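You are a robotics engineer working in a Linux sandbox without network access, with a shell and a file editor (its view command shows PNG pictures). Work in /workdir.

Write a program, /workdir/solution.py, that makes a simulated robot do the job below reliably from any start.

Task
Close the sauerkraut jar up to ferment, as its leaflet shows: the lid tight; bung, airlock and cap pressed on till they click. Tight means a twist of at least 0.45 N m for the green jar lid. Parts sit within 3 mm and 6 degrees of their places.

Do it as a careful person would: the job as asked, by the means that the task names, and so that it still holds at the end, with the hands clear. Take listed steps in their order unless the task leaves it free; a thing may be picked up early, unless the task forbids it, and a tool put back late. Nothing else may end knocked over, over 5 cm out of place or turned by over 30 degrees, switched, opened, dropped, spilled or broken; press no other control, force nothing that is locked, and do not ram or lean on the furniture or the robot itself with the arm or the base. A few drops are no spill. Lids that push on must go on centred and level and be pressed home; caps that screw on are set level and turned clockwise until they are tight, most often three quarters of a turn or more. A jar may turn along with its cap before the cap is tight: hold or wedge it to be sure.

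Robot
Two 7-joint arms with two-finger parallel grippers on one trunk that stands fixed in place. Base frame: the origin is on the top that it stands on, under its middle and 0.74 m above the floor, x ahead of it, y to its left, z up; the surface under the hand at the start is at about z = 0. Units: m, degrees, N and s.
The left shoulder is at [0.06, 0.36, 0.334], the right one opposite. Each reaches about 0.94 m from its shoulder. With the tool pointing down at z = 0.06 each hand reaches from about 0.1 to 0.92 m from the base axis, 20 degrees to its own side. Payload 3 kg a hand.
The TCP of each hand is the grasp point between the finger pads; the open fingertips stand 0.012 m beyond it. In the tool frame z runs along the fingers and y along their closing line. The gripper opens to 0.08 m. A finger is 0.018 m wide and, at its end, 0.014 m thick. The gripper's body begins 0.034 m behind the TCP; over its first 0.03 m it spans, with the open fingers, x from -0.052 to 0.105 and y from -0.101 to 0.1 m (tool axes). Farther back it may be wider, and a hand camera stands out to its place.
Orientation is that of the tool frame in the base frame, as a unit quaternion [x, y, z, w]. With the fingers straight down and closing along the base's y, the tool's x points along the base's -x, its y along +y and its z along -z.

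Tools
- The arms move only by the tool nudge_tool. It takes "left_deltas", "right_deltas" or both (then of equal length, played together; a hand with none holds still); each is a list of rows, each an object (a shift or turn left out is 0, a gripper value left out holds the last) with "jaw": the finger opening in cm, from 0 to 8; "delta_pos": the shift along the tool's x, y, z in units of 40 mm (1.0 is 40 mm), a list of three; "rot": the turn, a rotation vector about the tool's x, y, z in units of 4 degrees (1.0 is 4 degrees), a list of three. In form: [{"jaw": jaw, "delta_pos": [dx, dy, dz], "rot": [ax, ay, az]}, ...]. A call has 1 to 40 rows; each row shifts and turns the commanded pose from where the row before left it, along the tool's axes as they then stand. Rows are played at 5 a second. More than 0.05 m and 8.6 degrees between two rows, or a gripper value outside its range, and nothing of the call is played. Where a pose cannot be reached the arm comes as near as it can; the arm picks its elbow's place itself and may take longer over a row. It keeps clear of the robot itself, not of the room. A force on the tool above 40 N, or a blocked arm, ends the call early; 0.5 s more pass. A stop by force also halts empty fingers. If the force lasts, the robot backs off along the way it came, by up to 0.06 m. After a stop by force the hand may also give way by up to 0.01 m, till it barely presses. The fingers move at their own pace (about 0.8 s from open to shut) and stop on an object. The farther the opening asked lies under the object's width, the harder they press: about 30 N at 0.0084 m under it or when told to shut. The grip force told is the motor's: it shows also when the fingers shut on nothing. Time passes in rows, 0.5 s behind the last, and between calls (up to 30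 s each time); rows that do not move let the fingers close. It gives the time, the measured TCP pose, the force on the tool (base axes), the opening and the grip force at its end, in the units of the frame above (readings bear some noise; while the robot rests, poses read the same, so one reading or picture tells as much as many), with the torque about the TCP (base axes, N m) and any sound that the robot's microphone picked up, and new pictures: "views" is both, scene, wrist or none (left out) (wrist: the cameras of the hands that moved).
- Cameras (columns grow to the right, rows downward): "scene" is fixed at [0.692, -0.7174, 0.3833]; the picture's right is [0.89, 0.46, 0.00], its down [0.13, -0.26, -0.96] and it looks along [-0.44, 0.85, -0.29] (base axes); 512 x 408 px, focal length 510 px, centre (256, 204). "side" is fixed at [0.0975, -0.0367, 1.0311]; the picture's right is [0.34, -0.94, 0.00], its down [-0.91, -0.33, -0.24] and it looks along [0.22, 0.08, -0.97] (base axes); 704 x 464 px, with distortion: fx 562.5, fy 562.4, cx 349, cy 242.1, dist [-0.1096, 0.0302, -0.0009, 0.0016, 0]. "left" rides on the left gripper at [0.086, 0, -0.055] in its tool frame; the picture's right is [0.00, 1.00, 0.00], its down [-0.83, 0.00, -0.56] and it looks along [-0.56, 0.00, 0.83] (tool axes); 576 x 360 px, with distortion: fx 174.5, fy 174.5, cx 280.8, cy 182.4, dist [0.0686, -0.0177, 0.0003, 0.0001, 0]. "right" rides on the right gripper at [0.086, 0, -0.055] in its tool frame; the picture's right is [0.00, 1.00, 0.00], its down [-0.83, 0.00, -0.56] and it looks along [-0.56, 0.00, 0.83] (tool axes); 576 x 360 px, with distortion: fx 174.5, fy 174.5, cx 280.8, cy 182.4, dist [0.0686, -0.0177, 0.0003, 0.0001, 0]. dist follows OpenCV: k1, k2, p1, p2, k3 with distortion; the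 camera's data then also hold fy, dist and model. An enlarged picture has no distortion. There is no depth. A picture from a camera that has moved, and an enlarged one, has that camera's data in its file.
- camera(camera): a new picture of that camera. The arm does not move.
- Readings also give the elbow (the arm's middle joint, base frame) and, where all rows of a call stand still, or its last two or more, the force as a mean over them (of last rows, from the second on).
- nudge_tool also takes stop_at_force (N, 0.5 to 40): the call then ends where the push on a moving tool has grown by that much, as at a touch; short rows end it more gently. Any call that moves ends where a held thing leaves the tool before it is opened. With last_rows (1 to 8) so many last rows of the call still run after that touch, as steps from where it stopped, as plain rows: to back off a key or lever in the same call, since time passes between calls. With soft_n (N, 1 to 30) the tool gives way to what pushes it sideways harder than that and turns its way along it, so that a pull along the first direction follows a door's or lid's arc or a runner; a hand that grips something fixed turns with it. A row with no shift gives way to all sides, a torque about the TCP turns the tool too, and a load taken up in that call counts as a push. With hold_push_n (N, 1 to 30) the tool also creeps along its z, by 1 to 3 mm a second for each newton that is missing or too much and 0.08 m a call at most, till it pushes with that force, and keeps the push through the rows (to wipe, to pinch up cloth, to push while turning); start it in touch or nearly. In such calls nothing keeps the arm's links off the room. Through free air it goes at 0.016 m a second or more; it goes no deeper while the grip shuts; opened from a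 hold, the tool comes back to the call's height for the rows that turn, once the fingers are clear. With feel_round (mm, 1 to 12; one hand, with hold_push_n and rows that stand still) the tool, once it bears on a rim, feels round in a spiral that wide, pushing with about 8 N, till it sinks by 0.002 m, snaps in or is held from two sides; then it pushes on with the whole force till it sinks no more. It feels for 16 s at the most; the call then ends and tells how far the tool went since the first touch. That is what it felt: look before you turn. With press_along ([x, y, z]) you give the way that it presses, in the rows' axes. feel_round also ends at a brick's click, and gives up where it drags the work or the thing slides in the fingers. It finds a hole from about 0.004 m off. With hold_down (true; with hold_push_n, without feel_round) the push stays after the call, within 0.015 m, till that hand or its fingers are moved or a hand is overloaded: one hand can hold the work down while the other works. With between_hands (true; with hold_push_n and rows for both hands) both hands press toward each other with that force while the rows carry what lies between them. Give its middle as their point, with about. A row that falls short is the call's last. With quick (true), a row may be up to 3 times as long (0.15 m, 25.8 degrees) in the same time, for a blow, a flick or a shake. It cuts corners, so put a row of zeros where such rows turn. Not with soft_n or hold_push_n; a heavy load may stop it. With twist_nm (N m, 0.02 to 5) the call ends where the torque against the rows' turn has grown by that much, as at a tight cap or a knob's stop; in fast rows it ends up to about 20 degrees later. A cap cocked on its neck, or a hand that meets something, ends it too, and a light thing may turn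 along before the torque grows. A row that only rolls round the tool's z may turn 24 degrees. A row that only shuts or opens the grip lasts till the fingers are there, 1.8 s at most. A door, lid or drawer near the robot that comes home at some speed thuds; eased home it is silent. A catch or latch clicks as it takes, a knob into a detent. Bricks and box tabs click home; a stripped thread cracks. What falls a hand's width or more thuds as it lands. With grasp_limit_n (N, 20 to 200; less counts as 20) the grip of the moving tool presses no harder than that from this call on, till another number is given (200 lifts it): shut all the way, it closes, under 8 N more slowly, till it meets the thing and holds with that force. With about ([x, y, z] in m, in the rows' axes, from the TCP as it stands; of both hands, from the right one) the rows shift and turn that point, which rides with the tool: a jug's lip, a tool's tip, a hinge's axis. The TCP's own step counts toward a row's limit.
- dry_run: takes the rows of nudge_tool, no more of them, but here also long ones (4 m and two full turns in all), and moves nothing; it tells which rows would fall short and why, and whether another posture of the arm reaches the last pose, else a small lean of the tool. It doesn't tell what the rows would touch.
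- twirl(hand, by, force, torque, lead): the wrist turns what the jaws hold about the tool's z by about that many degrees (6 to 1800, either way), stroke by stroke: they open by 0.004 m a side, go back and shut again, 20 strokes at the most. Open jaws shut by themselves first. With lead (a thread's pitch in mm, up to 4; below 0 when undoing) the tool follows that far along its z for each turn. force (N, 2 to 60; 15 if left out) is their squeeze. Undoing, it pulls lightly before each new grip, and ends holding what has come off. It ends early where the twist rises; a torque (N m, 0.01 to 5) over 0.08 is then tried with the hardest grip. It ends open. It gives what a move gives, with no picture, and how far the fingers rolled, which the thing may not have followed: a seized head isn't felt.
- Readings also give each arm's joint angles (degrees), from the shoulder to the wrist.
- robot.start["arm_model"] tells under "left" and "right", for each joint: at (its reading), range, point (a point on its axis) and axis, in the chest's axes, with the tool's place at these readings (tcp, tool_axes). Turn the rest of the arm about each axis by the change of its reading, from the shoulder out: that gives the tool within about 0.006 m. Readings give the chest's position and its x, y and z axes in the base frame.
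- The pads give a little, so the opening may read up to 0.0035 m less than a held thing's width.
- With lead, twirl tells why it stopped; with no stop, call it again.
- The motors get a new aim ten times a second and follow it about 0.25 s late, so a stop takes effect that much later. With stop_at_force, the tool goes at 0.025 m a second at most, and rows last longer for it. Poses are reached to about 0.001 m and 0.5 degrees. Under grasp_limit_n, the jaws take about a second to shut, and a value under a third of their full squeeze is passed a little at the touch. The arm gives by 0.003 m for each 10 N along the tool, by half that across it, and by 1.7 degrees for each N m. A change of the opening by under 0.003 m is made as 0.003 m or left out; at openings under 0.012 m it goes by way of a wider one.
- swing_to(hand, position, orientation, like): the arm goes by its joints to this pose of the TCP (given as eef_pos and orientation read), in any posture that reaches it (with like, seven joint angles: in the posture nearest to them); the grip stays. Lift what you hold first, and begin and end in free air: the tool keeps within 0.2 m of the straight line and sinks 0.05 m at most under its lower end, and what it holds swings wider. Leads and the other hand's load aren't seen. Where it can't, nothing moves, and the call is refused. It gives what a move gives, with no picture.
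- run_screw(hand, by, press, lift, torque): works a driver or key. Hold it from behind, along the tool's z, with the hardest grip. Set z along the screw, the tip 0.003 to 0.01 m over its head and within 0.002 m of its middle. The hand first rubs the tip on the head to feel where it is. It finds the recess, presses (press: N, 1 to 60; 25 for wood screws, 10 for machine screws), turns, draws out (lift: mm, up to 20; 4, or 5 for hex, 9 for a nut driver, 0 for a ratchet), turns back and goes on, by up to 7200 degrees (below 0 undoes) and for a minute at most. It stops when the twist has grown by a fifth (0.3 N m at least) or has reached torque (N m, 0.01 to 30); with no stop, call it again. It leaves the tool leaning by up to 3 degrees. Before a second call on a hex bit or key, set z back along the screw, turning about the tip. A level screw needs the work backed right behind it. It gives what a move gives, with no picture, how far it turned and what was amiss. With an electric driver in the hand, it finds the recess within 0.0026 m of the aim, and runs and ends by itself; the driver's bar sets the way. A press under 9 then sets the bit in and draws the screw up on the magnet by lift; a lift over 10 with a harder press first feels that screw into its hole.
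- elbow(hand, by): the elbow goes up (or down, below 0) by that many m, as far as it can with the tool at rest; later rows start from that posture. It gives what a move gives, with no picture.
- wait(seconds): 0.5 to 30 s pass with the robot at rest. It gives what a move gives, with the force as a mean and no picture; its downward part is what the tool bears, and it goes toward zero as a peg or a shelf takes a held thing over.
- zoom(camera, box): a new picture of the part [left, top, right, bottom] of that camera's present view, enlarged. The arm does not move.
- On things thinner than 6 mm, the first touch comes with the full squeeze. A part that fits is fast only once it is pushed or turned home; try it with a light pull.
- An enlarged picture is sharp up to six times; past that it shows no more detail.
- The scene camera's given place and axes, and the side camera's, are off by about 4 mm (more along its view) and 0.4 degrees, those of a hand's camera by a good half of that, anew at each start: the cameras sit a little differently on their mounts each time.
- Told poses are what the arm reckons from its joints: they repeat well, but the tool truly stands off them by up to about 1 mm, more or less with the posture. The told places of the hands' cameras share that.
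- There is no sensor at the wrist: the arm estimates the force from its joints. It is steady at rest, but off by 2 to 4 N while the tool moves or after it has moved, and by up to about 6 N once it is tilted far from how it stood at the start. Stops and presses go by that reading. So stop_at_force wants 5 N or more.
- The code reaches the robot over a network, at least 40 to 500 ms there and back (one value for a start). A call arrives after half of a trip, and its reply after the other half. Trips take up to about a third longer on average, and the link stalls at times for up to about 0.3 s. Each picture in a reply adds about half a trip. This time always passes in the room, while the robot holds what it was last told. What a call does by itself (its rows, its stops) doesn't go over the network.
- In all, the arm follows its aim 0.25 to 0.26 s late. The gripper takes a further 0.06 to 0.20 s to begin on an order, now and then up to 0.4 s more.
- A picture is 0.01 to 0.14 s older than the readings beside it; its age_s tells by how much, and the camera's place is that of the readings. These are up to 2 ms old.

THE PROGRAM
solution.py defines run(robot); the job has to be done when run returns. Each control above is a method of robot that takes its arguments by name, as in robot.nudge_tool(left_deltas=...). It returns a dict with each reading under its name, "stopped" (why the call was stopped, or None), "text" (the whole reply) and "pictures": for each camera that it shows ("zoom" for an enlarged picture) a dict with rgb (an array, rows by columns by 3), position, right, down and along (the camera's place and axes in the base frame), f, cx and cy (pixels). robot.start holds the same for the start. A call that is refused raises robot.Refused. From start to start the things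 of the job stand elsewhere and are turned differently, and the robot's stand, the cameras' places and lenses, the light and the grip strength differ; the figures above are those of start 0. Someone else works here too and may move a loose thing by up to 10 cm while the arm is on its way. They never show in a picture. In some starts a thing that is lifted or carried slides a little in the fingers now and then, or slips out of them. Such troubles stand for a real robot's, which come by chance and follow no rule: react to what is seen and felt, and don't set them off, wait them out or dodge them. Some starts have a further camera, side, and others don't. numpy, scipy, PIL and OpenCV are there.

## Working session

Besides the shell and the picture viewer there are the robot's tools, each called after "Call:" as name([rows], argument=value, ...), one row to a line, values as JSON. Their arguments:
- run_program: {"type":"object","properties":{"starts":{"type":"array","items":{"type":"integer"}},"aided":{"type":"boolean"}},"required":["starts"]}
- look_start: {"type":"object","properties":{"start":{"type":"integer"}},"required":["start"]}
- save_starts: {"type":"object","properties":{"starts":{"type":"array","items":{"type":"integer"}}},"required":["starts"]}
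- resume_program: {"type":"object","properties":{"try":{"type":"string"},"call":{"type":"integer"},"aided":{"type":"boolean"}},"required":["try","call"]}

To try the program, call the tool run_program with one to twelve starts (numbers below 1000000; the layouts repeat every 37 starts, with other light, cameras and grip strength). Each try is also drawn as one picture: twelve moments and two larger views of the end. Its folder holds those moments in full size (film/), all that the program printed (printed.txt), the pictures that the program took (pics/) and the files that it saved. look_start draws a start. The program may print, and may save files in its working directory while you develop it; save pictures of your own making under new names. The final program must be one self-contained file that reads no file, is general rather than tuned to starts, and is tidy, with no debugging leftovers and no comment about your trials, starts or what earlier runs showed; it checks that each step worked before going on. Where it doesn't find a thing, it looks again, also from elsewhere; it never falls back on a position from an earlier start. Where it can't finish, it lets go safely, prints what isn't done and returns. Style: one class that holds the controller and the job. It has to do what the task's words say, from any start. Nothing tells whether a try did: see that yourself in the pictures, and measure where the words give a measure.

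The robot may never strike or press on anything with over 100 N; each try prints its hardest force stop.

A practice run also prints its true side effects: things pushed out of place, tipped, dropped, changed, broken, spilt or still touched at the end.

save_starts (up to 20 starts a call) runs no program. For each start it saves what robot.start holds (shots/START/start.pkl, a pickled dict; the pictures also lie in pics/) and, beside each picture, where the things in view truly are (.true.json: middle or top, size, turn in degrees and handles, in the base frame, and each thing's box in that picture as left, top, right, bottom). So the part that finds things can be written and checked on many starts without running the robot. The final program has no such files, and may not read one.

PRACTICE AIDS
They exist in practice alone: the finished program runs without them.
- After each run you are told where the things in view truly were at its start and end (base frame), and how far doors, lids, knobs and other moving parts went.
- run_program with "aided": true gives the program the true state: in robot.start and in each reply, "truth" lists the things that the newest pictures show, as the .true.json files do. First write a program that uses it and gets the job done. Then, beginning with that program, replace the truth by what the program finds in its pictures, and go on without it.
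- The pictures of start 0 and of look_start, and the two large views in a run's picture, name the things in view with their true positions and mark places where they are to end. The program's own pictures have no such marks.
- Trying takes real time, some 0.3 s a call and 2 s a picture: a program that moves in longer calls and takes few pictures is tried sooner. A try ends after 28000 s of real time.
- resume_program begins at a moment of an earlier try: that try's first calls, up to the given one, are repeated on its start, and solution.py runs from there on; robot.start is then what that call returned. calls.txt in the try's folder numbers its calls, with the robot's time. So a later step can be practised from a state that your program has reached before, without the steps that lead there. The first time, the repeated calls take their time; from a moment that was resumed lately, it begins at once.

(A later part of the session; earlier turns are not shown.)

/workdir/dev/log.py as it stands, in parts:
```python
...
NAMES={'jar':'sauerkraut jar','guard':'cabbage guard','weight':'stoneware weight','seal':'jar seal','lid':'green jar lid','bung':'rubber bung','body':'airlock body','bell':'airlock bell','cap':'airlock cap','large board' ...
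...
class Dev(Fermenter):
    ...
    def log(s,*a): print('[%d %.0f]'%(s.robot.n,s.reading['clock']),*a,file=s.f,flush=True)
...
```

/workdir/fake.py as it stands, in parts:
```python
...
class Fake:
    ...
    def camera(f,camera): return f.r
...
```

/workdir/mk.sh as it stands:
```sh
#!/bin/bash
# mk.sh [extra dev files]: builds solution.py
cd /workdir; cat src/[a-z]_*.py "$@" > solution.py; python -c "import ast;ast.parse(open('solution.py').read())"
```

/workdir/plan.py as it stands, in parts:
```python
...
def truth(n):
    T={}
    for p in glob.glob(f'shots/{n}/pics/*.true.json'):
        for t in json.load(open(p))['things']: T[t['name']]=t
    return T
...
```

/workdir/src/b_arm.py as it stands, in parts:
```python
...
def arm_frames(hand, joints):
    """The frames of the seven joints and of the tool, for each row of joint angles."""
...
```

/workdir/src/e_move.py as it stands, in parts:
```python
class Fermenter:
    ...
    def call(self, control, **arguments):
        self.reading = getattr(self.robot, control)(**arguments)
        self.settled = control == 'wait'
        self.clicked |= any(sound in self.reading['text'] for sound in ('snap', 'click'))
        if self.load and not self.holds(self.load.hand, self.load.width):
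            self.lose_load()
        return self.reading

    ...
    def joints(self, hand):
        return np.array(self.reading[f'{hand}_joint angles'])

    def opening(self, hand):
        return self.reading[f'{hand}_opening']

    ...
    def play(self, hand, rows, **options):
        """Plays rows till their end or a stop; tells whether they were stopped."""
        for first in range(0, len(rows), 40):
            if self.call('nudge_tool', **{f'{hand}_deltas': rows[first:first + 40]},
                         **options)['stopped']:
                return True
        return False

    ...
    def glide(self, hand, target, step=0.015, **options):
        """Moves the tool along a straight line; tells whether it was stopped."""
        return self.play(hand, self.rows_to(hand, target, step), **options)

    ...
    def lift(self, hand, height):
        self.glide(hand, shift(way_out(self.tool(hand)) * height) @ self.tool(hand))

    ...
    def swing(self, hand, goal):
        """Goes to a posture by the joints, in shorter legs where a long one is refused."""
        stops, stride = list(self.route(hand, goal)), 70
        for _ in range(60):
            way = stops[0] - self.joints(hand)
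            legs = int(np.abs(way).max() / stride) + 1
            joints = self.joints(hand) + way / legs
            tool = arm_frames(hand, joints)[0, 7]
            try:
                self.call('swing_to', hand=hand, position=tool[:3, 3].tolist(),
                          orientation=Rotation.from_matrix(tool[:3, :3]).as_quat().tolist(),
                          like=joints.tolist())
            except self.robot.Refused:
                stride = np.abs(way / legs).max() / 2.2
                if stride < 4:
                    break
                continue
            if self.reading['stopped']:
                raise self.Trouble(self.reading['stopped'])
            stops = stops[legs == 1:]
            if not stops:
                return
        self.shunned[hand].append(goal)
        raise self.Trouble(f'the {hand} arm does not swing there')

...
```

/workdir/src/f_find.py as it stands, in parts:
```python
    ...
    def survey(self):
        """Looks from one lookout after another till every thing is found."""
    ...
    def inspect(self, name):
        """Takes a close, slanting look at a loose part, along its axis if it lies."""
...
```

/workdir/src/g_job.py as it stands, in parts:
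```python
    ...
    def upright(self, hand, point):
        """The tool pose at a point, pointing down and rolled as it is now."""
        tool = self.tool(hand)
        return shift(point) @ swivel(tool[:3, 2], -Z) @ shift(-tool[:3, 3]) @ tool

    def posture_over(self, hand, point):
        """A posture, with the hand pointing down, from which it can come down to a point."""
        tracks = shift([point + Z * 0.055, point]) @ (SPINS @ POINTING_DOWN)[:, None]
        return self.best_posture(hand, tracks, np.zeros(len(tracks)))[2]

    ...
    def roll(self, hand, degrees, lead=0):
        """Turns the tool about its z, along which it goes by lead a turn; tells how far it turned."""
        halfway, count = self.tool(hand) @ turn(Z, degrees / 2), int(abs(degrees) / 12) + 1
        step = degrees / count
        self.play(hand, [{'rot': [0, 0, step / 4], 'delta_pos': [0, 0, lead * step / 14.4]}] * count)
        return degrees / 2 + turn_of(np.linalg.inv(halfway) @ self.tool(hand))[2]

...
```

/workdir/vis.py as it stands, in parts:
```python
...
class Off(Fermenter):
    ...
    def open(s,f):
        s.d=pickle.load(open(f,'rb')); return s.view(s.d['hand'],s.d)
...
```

```bash
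cd /workdir; python - <<'E'
p='src/e_move.py'; s=open(p).read()
s=s.replace('''        """Goes to a posture by the joints, in shorter legs where a long one is refused."""''','''        """Goes to a posture by the joints, in shorter legs where a long one is refused.

        No leg takes the tool far, or the robot might choose a way of its own for it."""''')
s=s.replace("""            legs = int(np.abs(way).max() / stride) + 1
""","""            path = arm_frames(hand, np.linspace(self.joints(hand), stops[0], 9))[:, 7, :3, 3]
            length = np.linalg.norm(np.diff(path, axis=0), axis=1).sum()
            legs = int(max(np.abs(way).max() / stride, length / 0.45)) + 1
""")
open(p,'w').write(s)
E
cat > dev/exp.py <<'E'

def MAIN(s):
    s.survey(); s.inspect('bung'); hand='right'
    def true():
        s.robot.camera(camera=hand); t=s.robot.truth[NAMES['bung']]; return np.array(t['centre']),t['tilt']
    c,_=true(); z0=c[2]+0.0125-0.0003
    s.swing(hand,s.posture_over(hand,np.array([c[0],c[1],z0+0.02])))
    st=lambda: '%.1f/%.0f%s'%(s.opening(hand)*1000,s.reading[hand+'_grip_force'],'!' if s.reading['stopped'] else '')
    for k in range(35):
        var=k%7; c,t=true()
        if t>20: s.log('@ fell'); break
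        s.play(hand,[{'jaw':3.78}],grasp_limit_n=200); s.glide(hand,s.upright(hand,np.array([c[0],c[1],z0+0.02]))); s.roll(hand,s.random.uniform(-10,10))
        s.glide(hand,s.upright(hand,np.array([c[0],c[1],z0])),0.005); out=[]; t0=s.reading['clock']
        if var<5: s.play(hand,[{'jaw':(25.8-(6,8,10,12,14)[var])/10}]); out.append(st())
        elif var==5: s.play(hand,[{'jaw':0}],grasp_limit_n=20); out.append(st())
        else: s.play(hand,[{'jaw':2.58}]); out.append(st()); s.play(hand,[{'jaw':1.78}]); out.append(st())
        dt=s.reading['clock']-t0
        s.call('wait',seconds=0.5); out.append(st())
        s.lift(hand,0.012); out.append(st()); c2,t2=true()
        s.log('@ var',var,'dt %.1f'%dt,*out,'rose %.0f tilt %d'%((c2[2]-c[2])*1000,t2))
        s.glide(hand,s.upright(hand,np.array([c[0],c[1],z0+0.001])),0.004)
    s.play(hand,[{'jaw':5}],grasp_limit_n=200); s.lift(hand,0.05)
E
./mk.sh dev/log.py dev/exp.py
```

```text
(no output)
```

Call:
run_program(starts=[33,7,1,36,32,30], aided=true)

```text
start 33: the program ran to its end; ended at 425 s after 397 calls; force stops 1, the hardest at 70 N; side effects: none; picture: runs/074_start33/film.png
truly, at the start (base frame, m): sauerkraut jar middle [0.261, 0.049, 0.059], turned 64.0 degrees; cabbage guard middle [0.231, 0.396, 0.027], turned -13.0 degrees; stoneware weight middle [0.216, 0.295, 0.024], turned -93.0 degrees; jar seal middle [0.412, 0.413, 0.015], turned 156.0 degrees; airlock bell middle [0.215, -0.138, 0.018], turned -110.0 degrees; green jar lid middle [0.394, 0.253, 0.028], turned -90.0 degrees; rubber bung middle [0.316, -0.143, 0.022], turned 173.0 degrees; airlock body middle [0.397, -0.215, 0.026], turned -31.0 degrees; airlock cap middle [0.376, -0.066, 0.012], turned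 -69.0 degrees; fermenting jar leaflet middle [0.584, 0.102, 0.133], turned -90.0 degrees; jar parts board middle [0.334, 0.313, 0.005], turned -90.0 degrees; airlock board middle [0.314, -0.163, 0.017], turned -84.0 degrees
truly, at the end (base frame, m): sauerkraut jar middle [0.261, 0.049, 0.059], turned 64.0 degrees; cabbage guard middle [0.231, 0.396, 0.027], turned -13.0 degrees; stoneware weight middle [0.216, 0.295, 0.024], turned -93.0 degrees; jar seal middle [0.412, 0.413, 0.015], turned 156.0 degrees; airlock bell middle [0.215, -0.138, 0.018], turned -110.0 degrees; green jar lid middle [0.394, 0.253, 0.028], turned -90.0 degrees; rubber bung middle [0.318, -0.135, 0.022], turned -157.0 degrees; airlock body middle [0.397, -0.215, 0.026], turned -31.0 degrees; airlock cap middle [0.377, -0.066, 0.012], turned -69.0 degrees; airlock board middle [0.314, -0.163, 0.017], turned -84.0 degrees; fermenting jar leaflet middle [0.584, 0.102, 0.133], turned -90.0 degrees
[]

start 7: the program ran to its end; ended at 442 s after 399 calls; force stops 1, the hardest at 40 N; side effects: none; picture: runs/074_start7/film.png
truly, at the start (base frame, m): sauerkraut jar middle [0.341, 0.004, 0.059], turned 24.0 degrees; cabbage guard middle [0.26, 0.408, 0.023], turned -10.0 degrees; stoneware weight middle [0.256, 0.263, 0.024], turned 89.0 degrees; jar seal middle [0.433, 0.356, 0.012], turned 123.0 degrees; airlock bell middle [0.397, -0.148, 0.027], turned -90.0 degrees; green jar lid middle [0.363, 0.181, 0.028], turned -98.0 degrees; rubber bung middle [0.332, -0.125, 0.022], turned 76.0 degrees; airlock body middle [0.494, -0.169, 0.018], turned 3.0 degrees; airlock cap middle [0.3, -0.274, 0.014], turned -119.0 degrees; fermenting jar leaflet middle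 [0.618, -0.071, 0.133], turned -96.0 degrees; airlock board middle [0.355, -0.19, 0.017], turned -90.0 degrees; jar parts board middle [0.312, 0.248, 0.005], turned -98.0 degrees
truly, at the end (base frame, m): sauerkraut jar middle [0.341, 0.004, 0.059], turned 24.0 degrees; cabbage guard middle [0.26, 0.408, 0.023], turned -10.0 degrees; stoneware weight middle [0.256, 0.263, 0.024], turned 89.0 degrees; jar seal middle [0.433, 0.356, 0.012], turned 123.0 degrees; airlock bell middle [0.35, -0.165, 0.027], turned -88.0 degrees; green jar lid middle [0.363, 0.181, 0.028], turned -98.0 degrees; rubber bung middle [0.372, -0.126, 0.022], turned 145.0 degrees; airlock body middle [0.494, -0.169, 0.018], turned 3.0 degrees; airlock cap middle [0.297, -0.273, 0.013], turned -115.0 degrees; airlock board middle [0.349, -0.185, 0.017], turned -90.0 degrees; fermenting jar leaflet middle [0.618, -0.071, 0.133], turned -96.0 degrees; jar parts board middle [0.312, 0.248, 0.005], turned -98.0 degrees
[]

start 1: the program ran to its end; ended at 371 s after 397 calls; force stops 1, the hardest at 40 N; side effects: none; picture: runs/074_start1/film.png
truly, at the start (base frame, m): sauerkraut jar middle [0.284, 0.055, 0.059], turned 57.0 degrees; cabbage guard middle [0.196, 0.396, 0.027], turned 123.0 degrees; stoneware weight middle [0.227, 0.227, 0.024], turned -106.0 degrees; jar seal middle [0.318, 0.462, 0.011], turned -14.0 degrees; airlock bell middle [0.264, -0.099, 0.027], turned -46.0 degrees; green jar lid middle [0.369, 0.242, 0.028], turned -88.0 degrees; rubber bung middle [0.394, -0.231, 0.013], turned 81.0 degrees; airlock body middle [0.361, -0.117, 0.027], turned -62.0 degrees; airlock cap middle [0.221, -0.205, 0.013], turned 57.0 degrees; fermenting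 jar leaflet middle [0.566, 0.097, 0.133], turned -93.0 degrees; airlock board middle [0.305, -0.14, 0.017], turned -90.0 degrees
truly, at the end (base frame, m): sauerkraut jar middle [0.284, 0.055, 0.059], turned 57.0 degrees; cabbage guard middle [0.196, 0.396, 0.027], turned 123.0 degrees; stoneware weight middle [0.227, 0.227, 0.024], turned -106.0 degrees; jar seal middle [0.318, 0.462, 0.011], turned -14.0 degrees; airlock bell middle [0.264, -0.099, 0.027], turned -46.0 degrees; green jar lid middle [0.369, 0.242, 0.028], turned -88.0 degrees; rubber bung middle [0.404, -0.234, 0.013], turned 84.0 degrees; airlock body middle [0.361, -0.117, 0.027], turned -62.0 degrees; airlock cap middle [0.221, -0.205, 0.013], turned 57.0 degrees; airlock board middle [0.305, -0.14, 0.017], turned -90.0 degrees; fermenting jar leaflet middle [0.566, 0.097, 0.133], turned -93.0 degrees
[]

start 36: the program ran to its end; ended at 377 s after 398 calls; force stops 3, the hardest at 40 N; side effects: none; picture: runs/074_start36/film.png
truly, at the start (base frame, m): sauerkraut jar middle [0.421, 0.048, 0.059], turned -3.0 degrees; cabbage guard middle [0.253, 0.397, 0.027], turned -84.0 degrees; stoneware weight middle [0.228, 0.249, 0.021], turned 94.0 degrees; jar seal middle [0.514, 0.388, 0.011], turned -36.0 degrees; airlock bell middle [0.352, -0.157, 0.027], turned 151.0 degrees; green jar lid middle [0.349, 0.23, 0.028], turned 96.0 degrees; rubber bung middle [0.287, -0.046, 0.013], turned 59.0 degrees; airlock body middle [0.559, -0.228, 0.018], turned -9.0 degrees; airlock cap middle [0.291, -0.22, 0.016], turned -164.0 degrees; fermenting jar leaflet middle [0.618, 0.066, 0.133], turned -87.0 degrees; airlock board middle [0.352, -0.168, 0.017],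 turned -86.0 degrees; jar parts board middle [0.366, 0.286, 0.005], turned -92.0 degrees
truly, at the end (base frame, m): sauerkraut jar middle [0.421, 0.048, 0.059], turned -3.0 degrees; cabbage guard middle [0.253, 0.397, 0.027], turned -84.0 degrees; stoneware weight middle [0.228, 0.249, 0.021], turned 94.0 degrees; jar seal middle [0.514, 0.388, 0.011], turned -36.0 degrees; airlock bell middle [0.352, -0.157, 0.027], turned 151.0 degrees; green jar lid middle [0.349, 0.23, 0.028], turned 96.0 degrees; rubber bung middle [0.276, -0.047, 0.013], turned 83.0 degrees; airlock body middle [0.559, -0.228, 0.018], turned -9.0 degrees; airlock cap middle [0.291, -0.22, 0.016], turned -164.0 degrees; airlock board middle [0.352, -0.168, 0.017], turned -86.0 degrees; fermenting jar leaflet middle [0.618, 0.066, 0.133], turned -87.0 degrees; jar parts board middle [0.366, 0.286, 0.005], turned -92.0 degrees
[]

start 32: the program ran to its end; ended at 454 s after 397 calls; force stops 1, the hardest at 40 N; side effects: none; picture: runs/074_start32/film.png
truly, at the start (base frame, m): sauerkraut jar middle [0.322, 0.072, 0.059], turned -179.0 degrees; cabbage guard middle [0.255, 0.323, 0.027], turned -121.0 degrees; stoneware weight middle [0.27, 0.221, 0.024], turned -90.0 degrees; jar seal middle [0.409, 0.388, 0.015], turned 151.0 degrees; airlock bell middle [0.317, -0.078, 0.027], turned 8.0 degrees; green jar lid middle [0.395, 0.222, 0.028], turned -90.0 degrees; rubber bung middle [0.429, -0.144, 0.013], turned 23.0 degrees; airlock body middle [0.287, -0.203, 0.027], turned 15.0 degrees; airlock cap middle [0.224, -0.207, 0.016], turned -77.0 degrees; fermenting jar leaflet middle [0.583, 0.005, 0.133], turned -89.0 degrees; airlock board middle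 [0.294, -0.15, 0.017], turned -98.0 degrees; jar parts board middle [0.335, 0.283, 0.005], turned -90.0 degrees
truly, at the end (base frame, m): sauerkraut jar middle [0.322, 0.072, 0.059], turned -179.0 degrees; cabbage guard middle [0.255, 0.323, 0.027], turned -121.0 degrees; stoneware weight middle [0.27, 0.221, 0.024], turned -90.0 degrees; jar seal middle [0.409, 0.388, 0.015], turned 151.0 degrees; airlock bell middle [0.317, -0.078, 0.027], turned 8.0 degrees; green jar lid middle [0.395, 0.222, 0.028], turned -90.0 degrees; rubber bung middle [0.424, -0.14, 0.013], turned 54.0 degrees; airlock body middle [0.287, -0.203, 0.027], turned 15.0 degrees; airlock cap middle [0.224, -0.207, 0.016], turned -77.0 degrees; airlock board middle [0.294, -0.15, 0.017], turned -98.0 degrees; fermenting jar leaflet middle [0.583, 0.005, 0.133], turned -89.0 degrees; jar parts board middle [0.335, 0.283, 0.005], turned -90.0 degrees
[]

start 30: the program ran to its end; ended at 388 s after 398 calls; force stops 0; side effects: none; picture: runs/074_start30/film.png
truly, at the start (base frame, m): sauerkraut jar middle [0.333, 0.046, 0.059], turned -77.0 degrees; cabbage guard middle [0.24, 0.314, 0.025], turned -92.0 degrees; stoneware weight middle [0.312, 0.212, 0.024], turned -88.0 degrees; jar seal middle [0.499, 0.4, 0.011], turned -63.0 degrees; airlock bell middle [0.383, -0.03, 0.01], turned 4.0 degrees; green jar lid middle [0.437, 0.217, 0.028], turned -88.0 degrees; rubber bung middle [0.319, -0.14, 0.022], turned 52.0 degrees; airlock body middle [0.385, -0.342, 0.018], turned 86.0 degrees; airlock cap middle [0.283, -0.225, 0.012], turned -40.0 degrees; fermenting jar leaflet middle [0.633, 0.053, 0.133], turned -88.0 degrees; jar parts board middle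 [0.375, 0.276, 0.005], turned -88.0 degrees
truly, at the end (base frame, m): sauerkraut jar middle [0.333, 0.046, 0.059], turned -77.0 degrees; cabbage guard middle [0.24, 0.314, 0.025], turned -92.0 degrees; stoneware weight middle [0.312, 0.212, 0.024], turned -88.0 degrees; jar seal middle [0.499, 0.4, 0.011], turned -63.0 degrees; airlock bell middle [0.383, -0.03, 0.01], turned 4.0 degrees; green jar lid middle [0.437, 0.217, 0.028], turned -88.0 degrees; rubber bung middle [0.317, -0.146, 0.022], turned 66.0 degrees; airlock body middle [0.385, -0.342, 0.018], turned 86.0 degrees; airlock cap middle [0.283, -0.225, 0.012], turned -40.0 degrees; airlock board middle [0.354, -0.14, 0.017], turned -90.0 degrees; fermenting jar leaflet middle [0.633, 0.053, 0.133], turned -88.0 degrees; jar parts board middle [0.375, 0.276, 0.005], turned -88.0 degrees
[]
```

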